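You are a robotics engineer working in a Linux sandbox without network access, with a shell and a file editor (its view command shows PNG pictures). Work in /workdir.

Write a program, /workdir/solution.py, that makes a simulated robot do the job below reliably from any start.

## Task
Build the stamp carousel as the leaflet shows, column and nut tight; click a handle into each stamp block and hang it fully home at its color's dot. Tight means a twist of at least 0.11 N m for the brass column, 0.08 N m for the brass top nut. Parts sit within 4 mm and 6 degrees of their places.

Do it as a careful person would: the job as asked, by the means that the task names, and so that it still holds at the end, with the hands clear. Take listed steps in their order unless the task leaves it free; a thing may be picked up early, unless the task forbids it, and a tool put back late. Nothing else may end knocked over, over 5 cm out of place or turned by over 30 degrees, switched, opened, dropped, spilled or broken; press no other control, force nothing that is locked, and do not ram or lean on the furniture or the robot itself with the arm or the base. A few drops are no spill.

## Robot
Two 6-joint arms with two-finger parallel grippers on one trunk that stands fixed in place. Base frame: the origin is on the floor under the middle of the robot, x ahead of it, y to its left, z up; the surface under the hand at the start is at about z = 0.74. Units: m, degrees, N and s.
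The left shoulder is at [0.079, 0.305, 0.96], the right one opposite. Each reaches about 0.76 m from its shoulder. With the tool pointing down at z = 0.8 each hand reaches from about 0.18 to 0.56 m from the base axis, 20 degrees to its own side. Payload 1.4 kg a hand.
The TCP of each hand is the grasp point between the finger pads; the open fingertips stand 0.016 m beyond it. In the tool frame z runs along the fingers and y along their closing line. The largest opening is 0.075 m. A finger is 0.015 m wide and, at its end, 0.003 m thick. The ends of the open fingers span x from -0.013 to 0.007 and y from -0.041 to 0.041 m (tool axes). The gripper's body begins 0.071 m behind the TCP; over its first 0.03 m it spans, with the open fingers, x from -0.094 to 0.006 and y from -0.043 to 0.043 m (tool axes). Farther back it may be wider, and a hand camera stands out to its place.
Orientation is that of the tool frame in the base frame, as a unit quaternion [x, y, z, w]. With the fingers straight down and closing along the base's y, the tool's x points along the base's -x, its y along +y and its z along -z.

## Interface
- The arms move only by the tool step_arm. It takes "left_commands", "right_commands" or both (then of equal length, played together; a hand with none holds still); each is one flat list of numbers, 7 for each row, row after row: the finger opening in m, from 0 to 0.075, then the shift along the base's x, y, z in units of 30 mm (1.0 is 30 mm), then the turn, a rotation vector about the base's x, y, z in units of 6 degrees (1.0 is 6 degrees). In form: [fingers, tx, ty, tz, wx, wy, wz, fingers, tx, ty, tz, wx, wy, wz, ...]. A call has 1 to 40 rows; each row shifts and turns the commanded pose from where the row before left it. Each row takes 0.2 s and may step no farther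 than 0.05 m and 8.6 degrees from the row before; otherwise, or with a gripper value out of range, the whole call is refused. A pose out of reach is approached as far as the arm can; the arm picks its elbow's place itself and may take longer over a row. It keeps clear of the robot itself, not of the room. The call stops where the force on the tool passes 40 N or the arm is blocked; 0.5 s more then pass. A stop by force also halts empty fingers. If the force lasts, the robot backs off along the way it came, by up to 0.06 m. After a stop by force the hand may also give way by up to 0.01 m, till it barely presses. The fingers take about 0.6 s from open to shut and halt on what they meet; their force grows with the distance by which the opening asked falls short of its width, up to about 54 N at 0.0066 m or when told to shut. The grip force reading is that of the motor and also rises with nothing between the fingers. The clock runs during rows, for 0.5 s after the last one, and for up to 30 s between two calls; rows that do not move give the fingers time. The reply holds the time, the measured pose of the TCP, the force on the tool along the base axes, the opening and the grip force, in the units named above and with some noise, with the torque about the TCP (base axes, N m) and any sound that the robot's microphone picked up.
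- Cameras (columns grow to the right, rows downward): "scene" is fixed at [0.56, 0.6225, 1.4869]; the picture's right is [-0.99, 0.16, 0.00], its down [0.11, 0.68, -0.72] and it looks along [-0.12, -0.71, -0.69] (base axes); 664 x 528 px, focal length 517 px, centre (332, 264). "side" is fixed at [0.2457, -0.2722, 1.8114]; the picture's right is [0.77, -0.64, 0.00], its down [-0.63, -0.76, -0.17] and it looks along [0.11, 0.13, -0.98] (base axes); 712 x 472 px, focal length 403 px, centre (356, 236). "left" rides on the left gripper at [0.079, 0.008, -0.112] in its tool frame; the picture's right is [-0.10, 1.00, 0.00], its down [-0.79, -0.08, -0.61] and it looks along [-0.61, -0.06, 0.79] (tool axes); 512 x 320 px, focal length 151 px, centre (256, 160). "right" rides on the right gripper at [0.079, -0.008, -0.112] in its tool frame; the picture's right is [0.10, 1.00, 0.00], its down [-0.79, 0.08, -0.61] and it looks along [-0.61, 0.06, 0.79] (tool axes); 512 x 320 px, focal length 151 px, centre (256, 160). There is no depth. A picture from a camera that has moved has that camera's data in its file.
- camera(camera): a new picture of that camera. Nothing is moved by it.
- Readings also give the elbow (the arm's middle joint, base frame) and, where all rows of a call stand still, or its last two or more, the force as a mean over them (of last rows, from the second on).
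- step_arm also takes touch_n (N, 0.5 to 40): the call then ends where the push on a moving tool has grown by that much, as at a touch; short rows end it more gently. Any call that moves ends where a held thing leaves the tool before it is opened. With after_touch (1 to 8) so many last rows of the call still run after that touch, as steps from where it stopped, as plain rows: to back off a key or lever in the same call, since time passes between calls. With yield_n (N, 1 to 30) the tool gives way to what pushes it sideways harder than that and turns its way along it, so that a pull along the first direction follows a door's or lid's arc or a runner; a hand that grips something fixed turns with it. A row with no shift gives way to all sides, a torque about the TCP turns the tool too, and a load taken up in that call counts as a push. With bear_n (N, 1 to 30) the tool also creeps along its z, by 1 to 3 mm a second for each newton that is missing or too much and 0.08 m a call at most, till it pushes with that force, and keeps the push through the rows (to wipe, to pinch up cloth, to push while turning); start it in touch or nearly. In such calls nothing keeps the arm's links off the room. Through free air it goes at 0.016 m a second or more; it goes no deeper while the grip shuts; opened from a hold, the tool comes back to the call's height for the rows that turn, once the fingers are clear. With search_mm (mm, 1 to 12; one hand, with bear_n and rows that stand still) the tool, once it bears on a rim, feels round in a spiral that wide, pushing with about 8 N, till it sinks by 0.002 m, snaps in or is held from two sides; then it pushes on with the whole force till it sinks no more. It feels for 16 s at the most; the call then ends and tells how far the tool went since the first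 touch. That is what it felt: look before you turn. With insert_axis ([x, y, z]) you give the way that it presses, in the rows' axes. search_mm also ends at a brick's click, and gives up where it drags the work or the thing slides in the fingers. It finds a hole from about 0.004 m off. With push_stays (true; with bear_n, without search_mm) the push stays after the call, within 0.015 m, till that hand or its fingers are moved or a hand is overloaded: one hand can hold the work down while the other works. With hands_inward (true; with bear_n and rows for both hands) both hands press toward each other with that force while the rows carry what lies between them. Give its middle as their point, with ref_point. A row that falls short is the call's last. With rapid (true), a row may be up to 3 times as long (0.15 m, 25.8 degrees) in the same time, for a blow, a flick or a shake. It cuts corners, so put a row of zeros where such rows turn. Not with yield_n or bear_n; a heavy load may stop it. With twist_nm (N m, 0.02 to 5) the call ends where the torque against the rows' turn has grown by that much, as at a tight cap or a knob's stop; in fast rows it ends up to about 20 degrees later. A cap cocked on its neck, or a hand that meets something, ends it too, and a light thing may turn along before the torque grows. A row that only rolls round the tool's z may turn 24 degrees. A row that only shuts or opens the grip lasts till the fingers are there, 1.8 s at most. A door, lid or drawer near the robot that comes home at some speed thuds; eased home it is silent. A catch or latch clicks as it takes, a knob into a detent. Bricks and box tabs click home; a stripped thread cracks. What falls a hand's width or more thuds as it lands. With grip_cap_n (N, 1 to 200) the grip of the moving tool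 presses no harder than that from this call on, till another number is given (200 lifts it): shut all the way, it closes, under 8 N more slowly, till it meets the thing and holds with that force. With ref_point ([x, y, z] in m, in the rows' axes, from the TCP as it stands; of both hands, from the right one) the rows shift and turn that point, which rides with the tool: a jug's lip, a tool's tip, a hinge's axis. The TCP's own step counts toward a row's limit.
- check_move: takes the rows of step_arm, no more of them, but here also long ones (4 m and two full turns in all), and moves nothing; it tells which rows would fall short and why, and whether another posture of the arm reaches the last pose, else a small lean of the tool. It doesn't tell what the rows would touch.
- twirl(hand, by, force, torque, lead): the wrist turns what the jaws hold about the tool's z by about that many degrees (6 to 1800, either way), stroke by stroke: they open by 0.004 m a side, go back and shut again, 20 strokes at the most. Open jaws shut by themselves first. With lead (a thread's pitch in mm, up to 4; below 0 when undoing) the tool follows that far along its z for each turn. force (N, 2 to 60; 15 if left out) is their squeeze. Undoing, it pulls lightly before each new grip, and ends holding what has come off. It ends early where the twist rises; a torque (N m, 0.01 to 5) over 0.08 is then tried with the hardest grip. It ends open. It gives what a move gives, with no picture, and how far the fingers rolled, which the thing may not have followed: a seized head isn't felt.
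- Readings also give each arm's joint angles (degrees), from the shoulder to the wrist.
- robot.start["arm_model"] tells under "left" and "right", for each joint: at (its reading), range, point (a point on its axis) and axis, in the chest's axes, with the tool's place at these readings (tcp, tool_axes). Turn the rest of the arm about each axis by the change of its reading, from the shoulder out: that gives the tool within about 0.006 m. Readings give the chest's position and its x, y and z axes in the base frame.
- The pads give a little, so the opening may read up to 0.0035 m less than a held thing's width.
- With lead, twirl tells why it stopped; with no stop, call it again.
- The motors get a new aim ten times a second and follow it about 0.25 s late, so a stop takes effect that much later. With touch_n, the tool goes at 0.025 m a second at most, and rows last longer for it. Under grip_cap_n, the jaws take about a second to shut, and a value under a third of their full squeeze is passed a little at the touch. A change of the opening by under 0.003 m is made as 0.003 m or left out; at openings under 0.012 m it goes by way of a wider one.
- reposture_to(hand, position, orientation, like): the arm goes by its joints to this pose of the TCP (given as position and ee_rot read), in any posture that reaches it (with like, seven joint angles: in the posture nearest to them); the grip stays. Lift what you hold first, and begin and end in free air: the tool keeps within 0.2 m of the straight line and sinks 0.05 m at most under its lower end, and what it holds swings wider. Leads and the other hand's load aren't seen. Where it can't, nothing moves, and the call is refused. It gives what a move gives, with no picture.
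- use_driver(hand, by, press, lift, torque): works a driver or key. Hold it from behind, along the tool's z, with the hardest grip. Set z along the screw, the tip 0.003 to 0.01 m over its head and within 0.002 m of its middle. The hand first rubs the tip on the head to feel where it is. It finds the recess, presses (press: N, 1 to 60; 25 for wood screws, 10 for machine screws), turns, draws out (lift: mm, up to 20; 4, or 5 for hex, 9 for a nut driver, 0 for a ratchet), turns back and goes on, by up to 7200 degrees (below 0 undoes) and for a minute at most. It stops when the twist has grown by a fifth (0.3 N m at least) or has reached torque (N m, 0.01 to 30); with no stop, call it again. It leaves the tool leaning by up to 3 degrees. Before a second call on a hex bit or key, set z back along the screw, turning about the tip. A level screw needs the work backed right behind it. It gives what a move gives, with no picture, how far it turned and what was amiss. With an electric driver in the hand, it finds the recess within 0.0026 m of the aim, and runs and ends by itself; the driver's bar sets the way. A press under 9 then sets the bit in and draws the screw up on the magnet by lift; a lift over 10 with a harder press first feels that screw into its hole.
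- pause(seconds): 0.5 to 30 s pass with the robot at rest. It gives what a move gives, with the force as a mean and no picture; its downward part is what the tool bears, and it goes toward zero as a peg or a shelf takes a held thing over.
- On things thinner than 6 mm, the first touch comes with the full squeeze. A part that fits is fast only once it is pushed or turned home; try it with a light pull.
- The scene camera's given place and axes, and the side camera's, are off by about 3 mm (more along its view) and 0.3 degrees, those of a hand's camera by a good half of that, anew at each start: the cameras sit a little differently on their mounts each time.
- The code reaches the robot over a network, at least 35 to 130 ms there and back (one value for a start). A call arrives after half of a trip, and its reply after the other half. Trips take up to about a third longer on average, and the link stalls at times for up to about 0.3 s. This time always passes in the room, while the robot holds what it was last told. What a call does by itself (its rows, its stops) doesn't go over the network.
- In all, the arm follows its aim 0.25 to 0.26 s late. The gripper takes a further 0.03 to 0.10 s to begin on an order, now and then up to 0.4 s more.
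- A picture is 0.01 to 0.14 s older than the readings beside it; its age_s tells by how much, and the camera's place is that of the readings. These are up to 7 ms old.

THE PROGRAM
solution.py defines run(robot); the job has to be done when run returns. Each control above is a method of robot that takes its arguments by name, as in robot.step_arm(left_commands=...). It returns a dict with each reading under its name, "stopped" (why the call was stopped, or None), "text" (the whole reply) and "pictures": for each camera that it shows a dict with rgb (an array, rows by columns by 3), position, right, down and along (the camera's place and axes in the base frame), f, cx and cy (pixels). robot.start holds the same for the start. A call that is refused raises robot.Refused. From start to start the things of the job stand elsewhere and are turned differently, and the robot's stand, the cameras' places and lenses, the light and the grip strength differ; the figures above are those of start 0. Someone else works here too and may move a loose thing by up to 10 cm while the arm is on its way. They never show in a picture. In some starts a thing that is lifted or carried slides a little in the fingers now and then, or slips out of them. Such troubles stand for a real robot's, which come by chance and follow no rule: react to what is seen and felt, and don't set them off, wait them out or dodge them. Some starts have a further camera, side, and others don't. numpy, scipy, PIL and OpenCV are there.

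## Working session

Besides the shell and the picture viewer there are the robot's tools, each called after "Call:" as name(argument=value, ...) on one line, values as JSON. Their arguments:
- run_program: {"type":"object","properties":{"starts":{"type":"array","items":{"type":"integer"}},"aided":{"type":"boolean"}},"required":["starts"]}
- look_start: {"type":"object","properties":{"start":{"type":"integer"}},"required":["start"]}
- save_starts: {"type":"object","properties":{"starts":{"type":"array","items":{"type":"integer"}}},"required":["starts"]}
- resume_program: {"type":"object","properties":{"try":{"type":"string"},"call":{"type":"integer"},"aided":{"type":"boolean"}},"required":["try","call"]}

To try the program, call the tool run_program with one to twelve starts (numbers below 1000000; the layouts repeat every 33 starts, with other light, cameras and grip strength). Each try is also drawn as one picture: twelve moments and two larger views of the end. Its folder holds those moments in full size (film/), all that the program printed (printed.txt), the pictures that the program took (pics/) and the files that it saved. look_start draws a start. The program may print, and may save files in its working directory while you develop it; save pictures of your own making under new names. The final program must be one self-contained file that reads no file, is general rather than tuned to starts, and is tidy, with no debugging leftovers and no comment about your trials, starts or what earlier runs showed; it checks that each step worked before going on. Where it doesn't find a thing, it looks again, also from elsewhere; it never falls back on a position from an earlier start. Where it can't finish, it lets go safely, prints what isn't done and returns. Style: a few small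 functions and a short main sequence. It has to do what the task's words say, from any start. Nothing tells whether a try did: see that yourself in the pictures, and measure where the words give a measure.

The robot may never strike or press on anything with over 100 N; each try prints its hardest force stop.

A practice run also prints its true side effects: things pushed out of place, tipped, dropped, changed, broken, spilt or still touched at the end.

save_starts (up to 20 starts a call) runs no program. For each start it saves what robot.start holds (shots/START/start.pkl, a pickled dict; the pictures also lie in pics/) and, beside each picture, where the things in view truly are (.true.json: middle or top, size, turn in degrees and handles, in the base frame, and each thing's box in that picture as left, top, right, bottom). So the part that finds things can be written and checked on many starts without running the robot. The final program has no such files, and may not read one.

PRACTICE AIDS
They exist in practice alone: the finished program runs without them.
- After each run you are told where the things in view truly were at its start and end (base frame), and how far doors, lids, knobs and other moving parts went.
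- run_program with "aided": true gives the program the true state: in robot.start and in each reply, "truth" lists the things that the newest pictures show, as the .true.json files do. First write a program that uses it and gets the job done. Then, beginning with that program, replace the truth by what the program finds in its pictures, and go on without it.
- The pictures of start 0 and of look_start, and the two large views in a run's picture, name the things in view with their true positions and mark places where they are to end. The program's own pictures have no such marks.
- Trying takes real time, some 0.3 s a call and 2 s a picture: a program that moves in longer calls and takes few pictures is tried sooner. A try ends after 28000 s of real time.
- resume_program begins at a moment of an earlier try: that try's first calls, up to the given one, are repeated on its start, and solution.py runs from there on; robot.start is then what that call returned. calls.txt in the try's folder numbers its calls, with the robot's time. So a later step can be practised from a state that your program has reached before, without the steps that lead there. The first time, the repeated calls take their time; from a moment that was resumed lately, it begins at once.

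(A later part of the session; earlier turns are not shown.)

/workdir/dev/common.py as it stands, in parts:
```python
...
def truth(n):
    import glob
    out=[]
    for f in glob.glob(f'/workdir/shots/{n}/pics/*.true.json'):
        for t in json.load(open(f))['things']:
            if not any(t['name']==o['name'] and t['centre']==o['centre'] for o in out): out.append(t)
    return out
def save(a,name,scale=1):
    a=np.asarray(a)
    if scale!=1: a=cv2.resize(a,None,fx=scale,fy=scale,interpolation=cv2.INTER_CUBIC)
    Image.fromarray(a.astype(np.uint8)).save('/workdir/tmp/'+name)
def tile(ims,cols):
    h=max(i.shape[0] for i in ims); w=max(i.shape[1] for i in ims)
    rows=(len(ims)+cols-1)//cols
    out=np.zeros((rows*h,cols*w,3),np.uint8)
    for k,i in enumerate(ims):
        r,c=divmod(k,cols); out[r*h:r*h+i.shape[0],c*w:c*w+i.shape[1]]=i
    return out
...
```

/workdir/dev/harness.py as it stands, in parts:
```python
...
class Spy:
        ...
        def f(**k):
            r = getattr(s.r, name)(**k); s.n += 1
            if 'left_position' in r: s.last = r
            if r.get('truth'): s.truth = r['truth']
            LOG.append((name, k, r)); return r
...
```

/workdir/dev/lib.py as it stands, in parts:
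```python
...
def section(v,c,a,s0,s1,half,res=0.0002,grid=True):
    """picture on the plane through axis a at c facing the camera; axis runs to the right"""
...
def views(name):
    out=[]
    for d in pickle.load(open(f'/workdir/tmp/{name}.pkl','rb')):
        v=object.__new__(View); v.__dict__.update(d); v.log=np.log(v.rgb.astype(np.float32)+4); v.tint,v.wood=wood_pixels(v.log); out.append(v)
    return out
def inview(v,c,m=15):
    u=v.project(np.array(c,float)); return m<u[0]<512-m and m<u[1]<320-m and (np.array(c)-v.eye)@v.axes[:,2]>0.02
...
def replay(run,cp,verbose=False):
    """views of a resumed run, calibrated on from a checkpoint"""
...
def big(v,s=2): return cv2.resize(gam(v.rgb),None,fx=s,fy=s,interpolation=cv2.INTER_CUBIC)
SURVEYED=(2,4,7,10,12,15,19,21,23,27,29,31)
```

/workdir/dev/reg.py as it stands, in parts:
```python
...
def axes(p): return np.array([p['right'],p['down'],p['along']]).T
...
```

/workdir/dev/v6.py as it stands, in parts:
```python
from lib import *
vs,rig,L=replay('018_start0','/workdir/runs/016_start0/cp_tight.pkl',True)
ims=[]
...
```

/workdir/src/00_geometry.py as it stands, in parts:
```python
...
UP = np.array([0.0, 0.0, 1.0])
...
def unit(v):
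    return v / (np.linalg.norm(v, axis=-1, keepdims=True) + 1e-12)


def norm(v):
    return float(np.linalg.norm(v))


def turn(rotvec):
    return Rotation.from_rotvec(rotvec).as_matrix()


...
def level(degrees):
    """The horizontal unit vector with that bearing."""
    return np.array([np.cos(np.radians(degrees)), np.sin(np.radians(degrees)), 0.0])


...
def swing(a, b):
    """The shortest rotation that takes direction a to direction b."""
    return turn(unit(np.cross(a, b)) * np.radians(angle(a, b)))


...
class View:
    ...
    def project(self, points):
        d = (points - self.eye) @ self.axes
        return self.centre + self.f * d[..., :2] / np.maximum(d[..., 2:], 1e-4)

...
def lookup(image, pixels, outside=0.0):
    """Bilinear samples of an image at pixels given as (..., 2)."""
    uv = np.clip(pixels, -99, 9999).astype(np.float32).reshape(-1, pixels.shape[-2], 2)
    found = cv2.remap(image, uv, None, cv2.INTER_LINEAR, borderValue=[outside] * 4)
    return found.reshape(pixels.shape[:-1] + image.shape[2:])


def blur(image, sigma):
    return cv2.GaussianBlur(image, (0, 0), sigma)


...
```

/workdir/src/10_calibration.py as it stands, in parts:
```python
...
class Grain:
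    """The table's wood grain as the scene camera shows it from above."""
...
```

View /workdir/tmp/a.png

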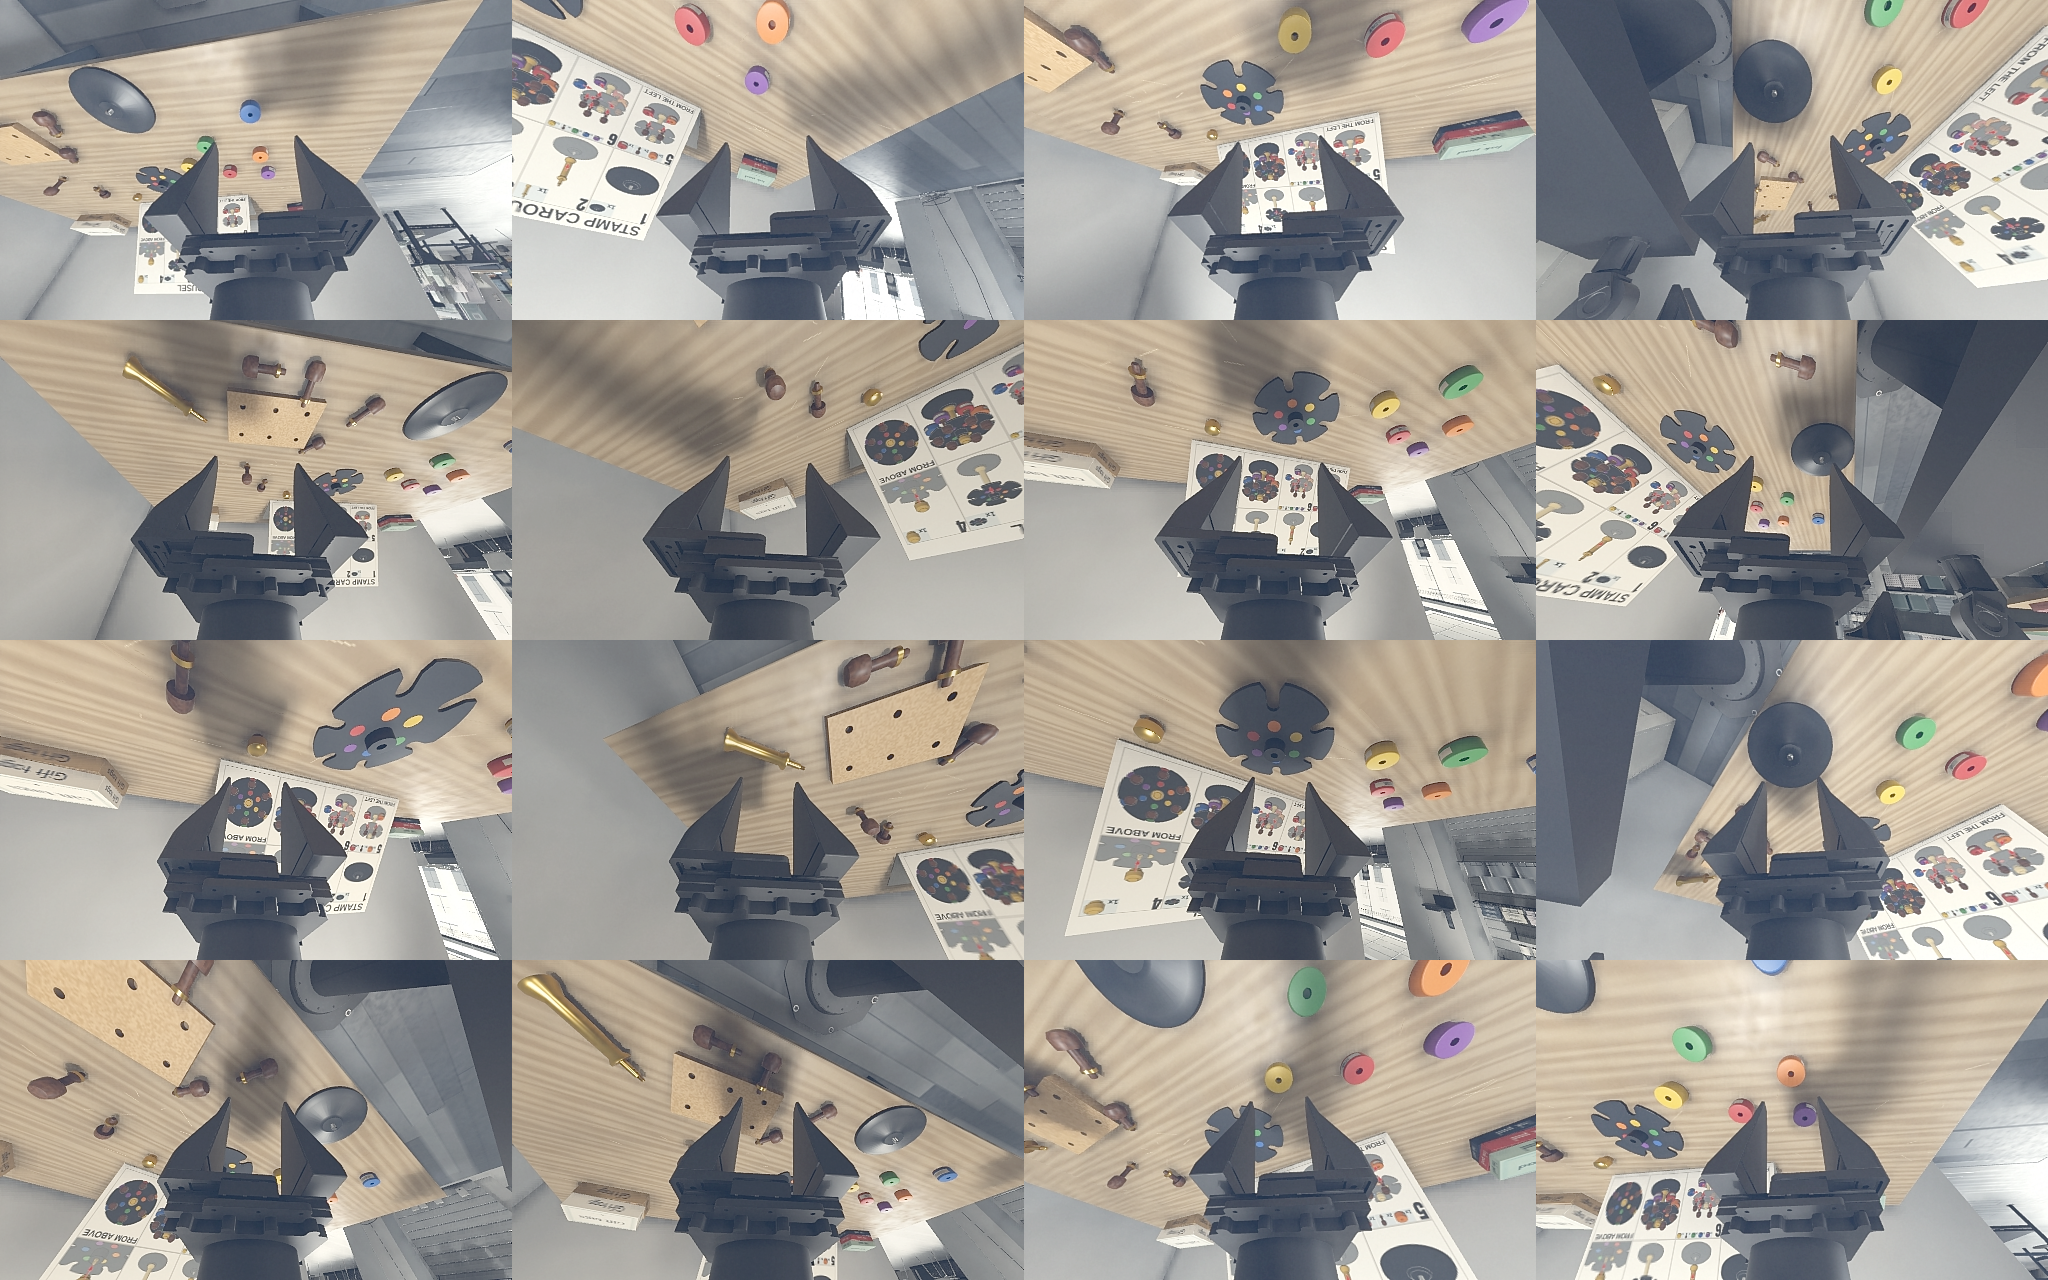

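```bash
cd /workdir && cat > dev/v9.py <<'E'
from lib import *
# sections of column, foot, block from well placed views, using a rough pose from the truth
ims=[]
vs=views('s31')[1:]; T=truth(31)
t=[t for t in T if 'column' in t['name']][0]; print(t)
c=np.array(t['centre']); a=level(t['yaw'])
for v in sorted([v for v in vs if inview(v,c,30)],key=lambda v:norm(v.eye-c))[:3]: ims.append(section(v,c-a*0.0585,a,-0.01,0.13,0.022,0.00015))
save(tile(ims,1),'a.png')
vs=views('views0'); c=np.array([0.4117,-0.117,0.74]); ims=[]
g=sorted([v for v in vs if inview(v,c,30) and v.call<80],key=lambda v:-abs((c-v.eye)[2]/norm(c-v.eye))*-1)[:4]
for v in g: ims.append(section(v,c,UP,-0.03,0.05,0.07,0.0002))
save(tile(ims,4),'b.png')
E
cd dev && python v9.py
```

```text
{'name': 'brass column', 'centre': [0.341, -0.422, 0.754], 'size': [0.03, 0.03, 0.117], 'yaw': 50.0, 'tilt': 91, 'foot_top_z': [0.737, 0.77], 'box': [512, 198, 565, 228]}
```

View /workdir/tmp/a.png

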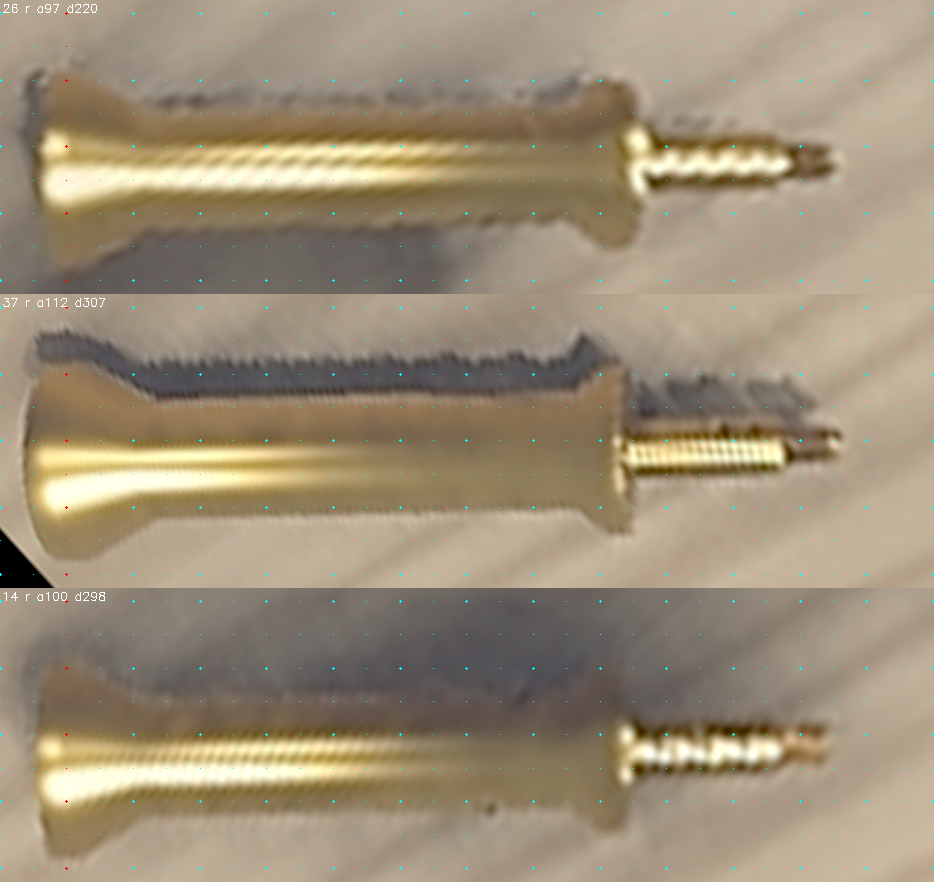

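View /workdir/tmp/b.png

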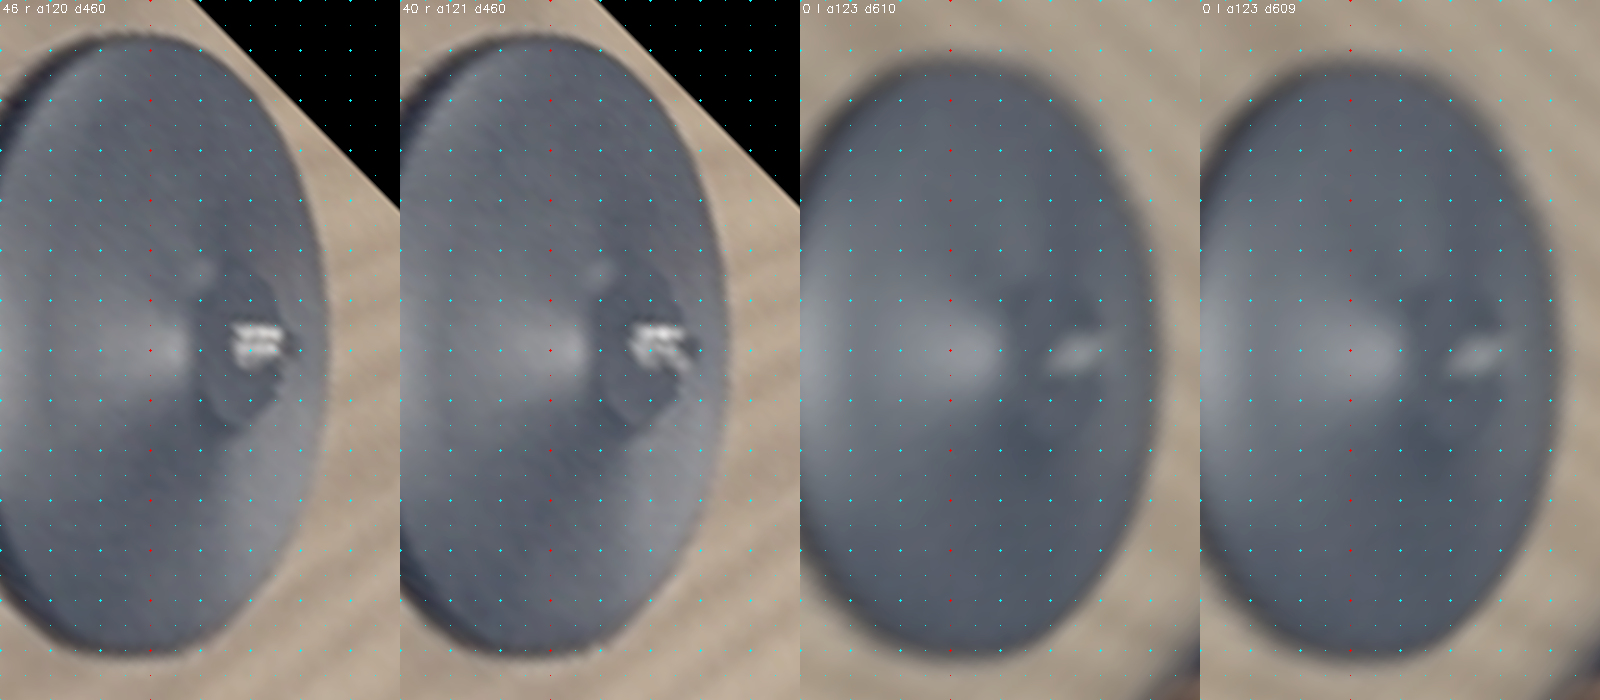

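```bash
cd /workdir && cat > src/30_shapes.py <<'E'


# ---------------------------------------------------------------- shapes of the parts and the hands

COLOURS = ['red', 'orange', 'yellow', 'green', 'blue', 'purple']


class Shape:
    """A turned solid.  Its profile runs from the bottom's middle outward and up, as (height, radius) in mm;
    a word in it names the material from there on."""

    def __init__(self, *profile):
        corners, self.materials = [], []
        for entry in profile:
            if isinstance(entry, str):
                material = entry
            else:
                corners.append(entry)
                self.materials.append(material)
        self.corners = np.array(corners) / 1000
        self.height, self.radius = self.corners.max(0)
        self.table = self.distances()

    def distances(self):
        """Signed distance to the surface, on a grid of millimetres over height and radius."""
        s, r = np.meshgrid(np.arange(-0.04, self.height + 0.04, 0.001), np.arange(0, self.radius + 0.04, 0.001))
        grid, sides = np.dstack([s, r])[:, :, None] - self.corners[:-1], np.diff(self.corners, axis=0)
        share = np.clip((grid * sides).sum(-1) / (sides ** 2).sum(-1), 0, 1)
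        distance = np.linalg.norm(grid - share[..., None] * sides, axis=-1).min(-1)
        outline = np.float32(self.corners * 1000)
        inside = [cv2.pointPolygonTest(outline, (a * 1000, b * 1000 + 0.01), False) > 0 for a, b in zip(s.flat, r.flat)]
        return np.where(np.reshape(inside, s.shape), -distance, distance).astype(np.float32)

    def gap(self, local):
        """Distance from points in the shape's own axes to its surface, up to 4 cm."""
        cells = np.stack([local[..., 2] + 0.04, np.hypot(local[..., 0], local[..., 1])], -1) * 1000
        return lookup(self.table, cells, 0.04)

    def skin(self, spacing):
        """Points on the surface with their normals and materials."""
        points, normals, materials = [], [], []
        for a, b, material in zip(self.corners, self.corners[1:], self.materials):
            count = int(norm(b - a) / spacing) + 1
            for s, r in a + np.outer((np.arange(count) + 0.5) / count, b - a):
                around = circle(int(2 * np.pi * r / spacing) + 3)
                points.append(around * r + UP * s)
                normals.append(unit(around * (b - a)[0] - UP * (b - a)[1]))
                materials += [material] * len(around)
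        return np.vstack(points), np.vstack(normals), np.array(materials)


def circle(count):
    turns = np.arange(count) * 2 * np.pi / count
    return np.c_[np.cos(turns), np.sin(turns), np.zeros(count)]


def block(colour):
    return Shape('dark', (0, 0), (0, 17), colour, (2.5, 17), (2.5, 19), (20, 19), (21, 18), 'dark', (21, 4), (12, 4), (12, 0))


SHAPES = {
    'foot': Shape('dark', (0, 0), (0, 62), (5, 62), (7, 59), (18, 19), (20, 17), 'steel', (20, 3.6), (30, 3.6), (30, 0)),
    'column': Shape('brass', (0, 0), (0, 15), (3, 15), (12, 9), (76, 8.5), (81, 12.5), (84, 12.5), (84, 4), (108, 4),
                    (108, 2.7), (117, 2.7), (117, 0)),
    'wheel': Shape('dark', (0, 0), (0, 76), (4, 76), (4, 13), (22, 13), (22, 4.3), (12, 4.3), (12, 0)),
    'nut': Shape('brass', (0, 0), (0, 13), (15, 13), (19, 11), (22.5, 6.5), (24, 0)),
    'handle': Shape('walnut', (0, 0), (0, 3.6), 'brass', (8.5, 3.8), (8.5, 8), 'walnut', (13, 8), (16, 5), (37.5, 5),
                    (38.5, 11.3), (45, 12.3), (52, 11.8), (57, 8.5), (59, 4), (59, 0)),
    **{colour: block(colour) for colour in COLOURS}}
E
cat > dev/col1.py <<'E'
from lib import *
def tparts(n):
    out=[]
    for t in truth(n):
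        k=[k for k in SHAPES if k in t['name']]
        if not k or 'rack' in t['name']: continue
        k=k[0]; S=SHAPES[k]; c=np.array(t['centre']); ti=np.radians(t['tilt'])
        a=UP*np.cos(ti)+level(t['yaw'])*np.sin(ti)*(-1 if k=='handle' else 1)
        R=swing(UP,a) if t['tilt']>2 else turn(UP*np.radians(t['yaw']))
        out.append((k,c-a*S.height/2,R,t))
    return out
if __name__=='__main__':
  data={}
  for n in SURVEYED:
    vs=views(f's{n}'); P=tparts(n)
    for v in vs:
        lg=blur(v.log,0.6); ref=np.median(v.log[v.wood>0],axis=0); f=lg-ref; F=np.dstack([f[...,0]-f[...,1],f[...,1]-f[...,2],f.mean(2)])
        ok=np.ones(v.rgb.shape[:2],np.float32)
        if v.hand!='scene': ok[130:,120:400]=0
        for k,o,R,t in P:
            if norm(o-v.eye)>0.45 and v.hand!='scene': continue
            pts,nr,m=SHAPES[k].skin(0.004 if k not in('foot','wheel') else 0.012); loc=pts; pts=o+pts@R.T; nr=nr@R.T
            cs=(unit(v.eye-pts)*nr).sum(1); u=v.project(pts); good=(cs>0.6)&(lookup(ok,u)>0.99)
            if k=='handle': good&=loc[:,2]>0.04
            if k=='column': good&=loc[:,2]<0.08
            if k=='wheel': good&=abs(np.hypot(loc[:,0],loc[:,1])-0.045)<0.005
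            if k in COLOURS: good&=(m==k)&(abs(np.hypot(loc[:,0],loc[:,1])-0.011)<0.004)
            data.setdefault(k,[]).append(lookup(F,u)[good])
        X=Grain.grid([0.38,-0.35],[0.6,0.3])[::6,::6].reshape(-1,3); X=X[[min(norm((x-o)[:2]) for k,o,R,t in P)>0.08 for x in X]]; u=v.project(X); data.setdefault('wood',[]).append(lookup(F,u)[lookup(ok,u)>0.99])
  col={'wood':(255,255,255),'foot':(120,120,120),'wheel':(0,160,160),'column':(200,200,100),'nut':(150,255,0),'handle':(160,80,60),'red':(255,0,0),'orange':(255,140,0),'yellow':(255,255,0),'green':(0,255,0),'blue':(60,100,255),'purple':(200,0,255)}
  im=np.zeros((800,2100,3),np.uint8)
  for k in col:
    d=np.vstack(data[k]); print(k,len(d),np.percentile(d,[10,50,90],axis=0).T.round(2).tolist()); d=d[np.random.permutation(len(d))[:1500]]
    for x in d:
        for j,(a,b) in enumerate(((x[0],x[1]),(x[0],x[2]+0.4),(x[1],x[2]+0.4))): cv2.circle(im,(int(j*700+400+a*330),int(400-b*380)),1,col[k],-1)
  save(im,'a.png')
E
cd dev && python col1.py
```

```text
wood 23677 [[-0.03, -0.0, 0.01], [-0.05, -0.0, 0.02], [-0.1, 0.04, 0.15]]
foot 7089 [[-0.28, -0.21, -0.15], [-0.4, -0.31, -0.22], [-1.06, -0.7, -0.3]]
wheel 797 [[-0.29, -0.23, -0.13], [-0.41, -0.33, -0.19], [-1.05, -0.74, -0.1]]
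column 6516 [[-0.02, 0.07, 0.14], [0.01, 0.22, 0.36], [-0.7, -0.44, 0.15]]
nut 2989 [[-0.0, 0.07, 0.16], [-0.0, 0.24, 0.37], [-0.68, -0.46, 0.01]]
handle 9816 [[-0.05, 0.06, 0.14], [-0.31, -0.15, -0.02], [-0.99, -0.65, -0.14]]
red 1492 [[0.53, 0.65, 0.71], [-0.24, -0.21, -0.18], [-0.38, -0.25, -0.12]]
orange 1687 [[0.28, 0.35, 0.4], [0.08, 0.23, 0.35], [-0.46, -0.06, 0.09]]
yellow 2030 [[0.02, 0.04, 0.06], [0.32, 0.53, 0.63], [-0.43, 0.05, 0.12]]
green 2147 [[-0.65, -0.61, -0.52], [0.1, 0.21, 0.24], [-0.45, -0.2, -0.1]]
blue 1814 [[-0.56, -0.49, -0.37], [-0.63, -0.59, -0.51], [-0.39, -0.19, -0.07]]
purple 1187 [[0.11, 0.19, 0.22], [-0.73, -0.67, -0.55], [-0.21, -0.13, -0.03]]
```

View /workdir/tmp/a.png

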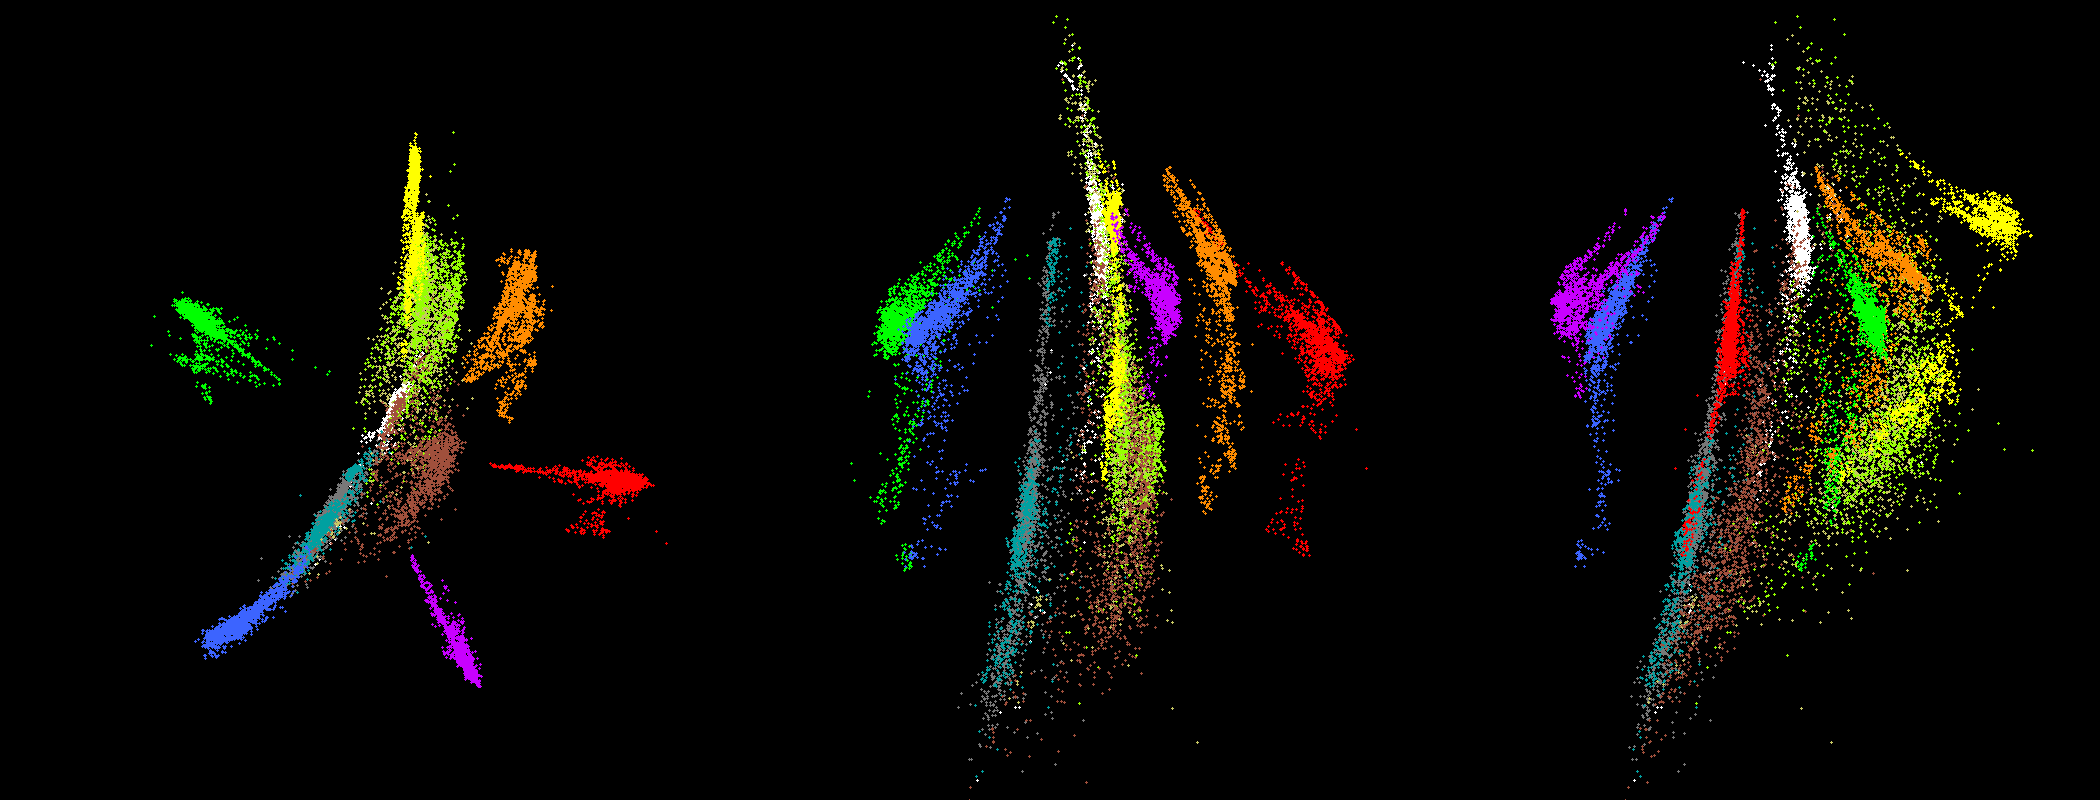

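```bash
cd /workdir && cat > dev/col2.py <<'E'
from lib import *
for n in (31,7,15):
    vs=views(f's{n}')
    for v in vs[:1]+sorted(vs[1:],key=lambda v:v.hand):
        w=v.log[v.wood>0]; l=w.mean(1); m=np.median(w[l>np.percentile(l,50)],axis=0); print(n,v.hand[0],v.call,len(w)//1000,np.array([m[0]-m[1],m[1]-m[2],m.mean()]),'%.2f %.2f'%(v.log.mean(),np.log(v.rgb.mean())),end=' | ' if v.call%2 else '\n')
    print()
E
cd dev && python col2.py | cut -c1-200
```

```text
31 s 22 147 [0.134 0.162 5.109] 4.77 4.82
31 l 5 50 [0.1   0.181 5.171] 4.83 4.89 | 31 l 7 49 [0.111 0.17  5.168] 4.93 4.99 | 31 l 9 56 [0.106 0.181 5.206] 4.95 5.00 | 31 l 11 30 [0.103 0.17  5.198] 4.66 4.76 | 31 l 31 43 [0.104 0.17  5.235] 
31 r 14 55 [0.127 0.196 5.071] 4.76 4.82
31 r 16 57 [0.127 0.205 4.916] 4.71 4.76
31 r 18 59 [0.127 0.203 5.068] 4.81 4.87
31 r 20 32 [0.12  0.192 5.124] 4.57 4.68
31 r 24 56 [0.124 0.196 5.135] 4.85 4.92
31 r 26 53 [0.12  0.212 5.026] 4.70 4.74
31 r 28 59 [0.126 0.206 5.023] 4.73 4.81
31 r 34 57 [0.128 0.24  5.093] 4.65 4.72
31 r 37 55 [0.126 0.206 5.023] 4.60 4.67 | 
7 s 22 108 [0.087 0.117 5.027] 4.58 4.65
7 l 5 44 [0.126 0.151 5.133] 4.74 4.81 | 7 l 7 45 [0.126 0.16  5.039] 4.79 4.84 | 7 l 9 59 [0.134 0.155 5.023] 4.75 4.79 | 7 l 11 35 [0.131 0.155 5.023] 4.51 4.61 | 7 l 40 84 [0.127 0.153 4.988] 4.72 
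7 r 14 62 [0.161 0.168 5.041] 4.76 4.82
7 r 16 51 [0.164 0.171 4.981] 4.81 4.87
7 r 18 49 [0.162 0.168 4.954] 4.74 4.80
7 r 20 38 [0.157 0.162 4.989] 4.48 4.57
7 r 24 56 [0.157 0.161 4.947] 4.73 4.77
7 r 26 80 [0.166 0.166 5.01 ] 4.77 4.82
7 r 29 49 [0.165 0.165 5.017] 4.79 4.85 | 7 r 31 68 [0.16  0.174 4.965] 4.72 4.78 | 7 r 33 53 [0.156 0.17  5.071] 4.67 4.73 | 7 r 35 53 [0.161 0.167 4.961] 4.61 4.66 | 7 r 37 62 [0.165 0.181 4.929] 4.
15 s 22 101 [0.185 0.17  4.857] 4.62 4.66
15 l 5 37 [0.121 0.175 5.032] 4.63 4.69 | 15 l 7 49 [0.124 0.173 5.001] 4.72 4.77 | 15 l 9 54 [0.122 0.172 4.918] 4.66 4.69 | 15 l 11 34 [0.116 0.18  4.962] 4.44 4.52 | 15 l 30 56 [0.125 0.179 4.834] 
15 l 38 78 [0.116 0.174 4.908] 4.60 4.64
15 l 41 76 [0.109 0.169 4.977] 4.71 4.75 | 15 r 14 41 [0.126 0.176 4.987] 4.57 4.63
15 r 16 53 [0.128 0.178 4.974] 4.73 4.78
15 r 18 57 [0.129 0.178 5.014] 4.73 4.79
15 r 20 36 [0.124 0.172 5.008] 4.46 4.54
15 r 24 65 [0.125 0.172 5.047] 4.76 4.81
15 r 26 46 [0.126 0.167 5.036] 4.63 4.68
15 r 28 50 [0.13  0.174 4.955] 4.65 4.71
15 r 33 48 [0.128 0.17  4.976] 4.60 4.65 | 15 r 36 58 [0.132 0.184 4.987] 4.62 4.67
```

```bash
cd /workdir && python - <<'E'
import sys; sys.path.insert(0,'dev')
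from common import *
print(sorted({t['name'] for n in range(33) for t in truth(n)}))
E
cat >> src/30_shapes.py <<'E'


def slab(*levels):
    """Corners of a convex piece of the hand, from levels (z, least x, most x, least y, most y) in mm."""
    return np.array([[x, y, z] for z, *box in levels for x in box[:2] for y in box[2:]]) / 1000


FINGER = [slab((17, -12, 3, 0, 3), (-2, -29, 5, 0, 9)),
          slab((-2, -29, 5, 0, 9), (-25, -55, 5, 0, 17), (-55, -85, 5, 0, 27), (-68, -85, 5, 0, 20))]
BODY = [slab((-68, -94, 6, -45, 45), (-85, -94, 6, -45, 45)),
        slab((-85, -75, -13, -31, 31), (-200, -75, -13, -31, 31))]
CAMERA = slab((-108, 73, 97, -23, 23), (-132, 73, 97, -23, 23))


def hand_pieces(opening):
    """The convex pieces of a hand in its tool axes."""
    return [(piece + [0, opening / 2, 0]) * [1, side, 1] for piece in FINGER for side in (1, -1)] + BODY
E
cat > dev/v10.py <<'E'
from lib import *
ims=[]
def draw(v):
    im=big(v,3); p,R=v.tool
    for pc in hand_pieces(v.width):
        P=p+pc@R.T; u=(v.project(P)+0.5)*3-0.5; cv2.polylines(im,[cv2.convexHull(np.int32(np.clip(u,-3000,3000)))],True,(0,255,0),1)
    return im[330:830,330:1210]
vs=views('s31'); ims=[draw(vs[i]) for i in (1,6,9,15)]
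vs,rig,L=replay('018_start0','/workdir/runs/016_start0/cp_tight.pkl'); ims+=[draw(vs[i]) for i in (5,-3)]
save(tile(ims,2),'a.png')
E
cd dev && python v10.py
```

```text
['blue stamp block', 'brass column', 'brass top nut', 'carousel foot', 'green stamp block', 'orange stamp block', 'purple stamp block', 'red stamp block', 'slotted wheel', 'stamp handle', 'yellow stamp block']
```

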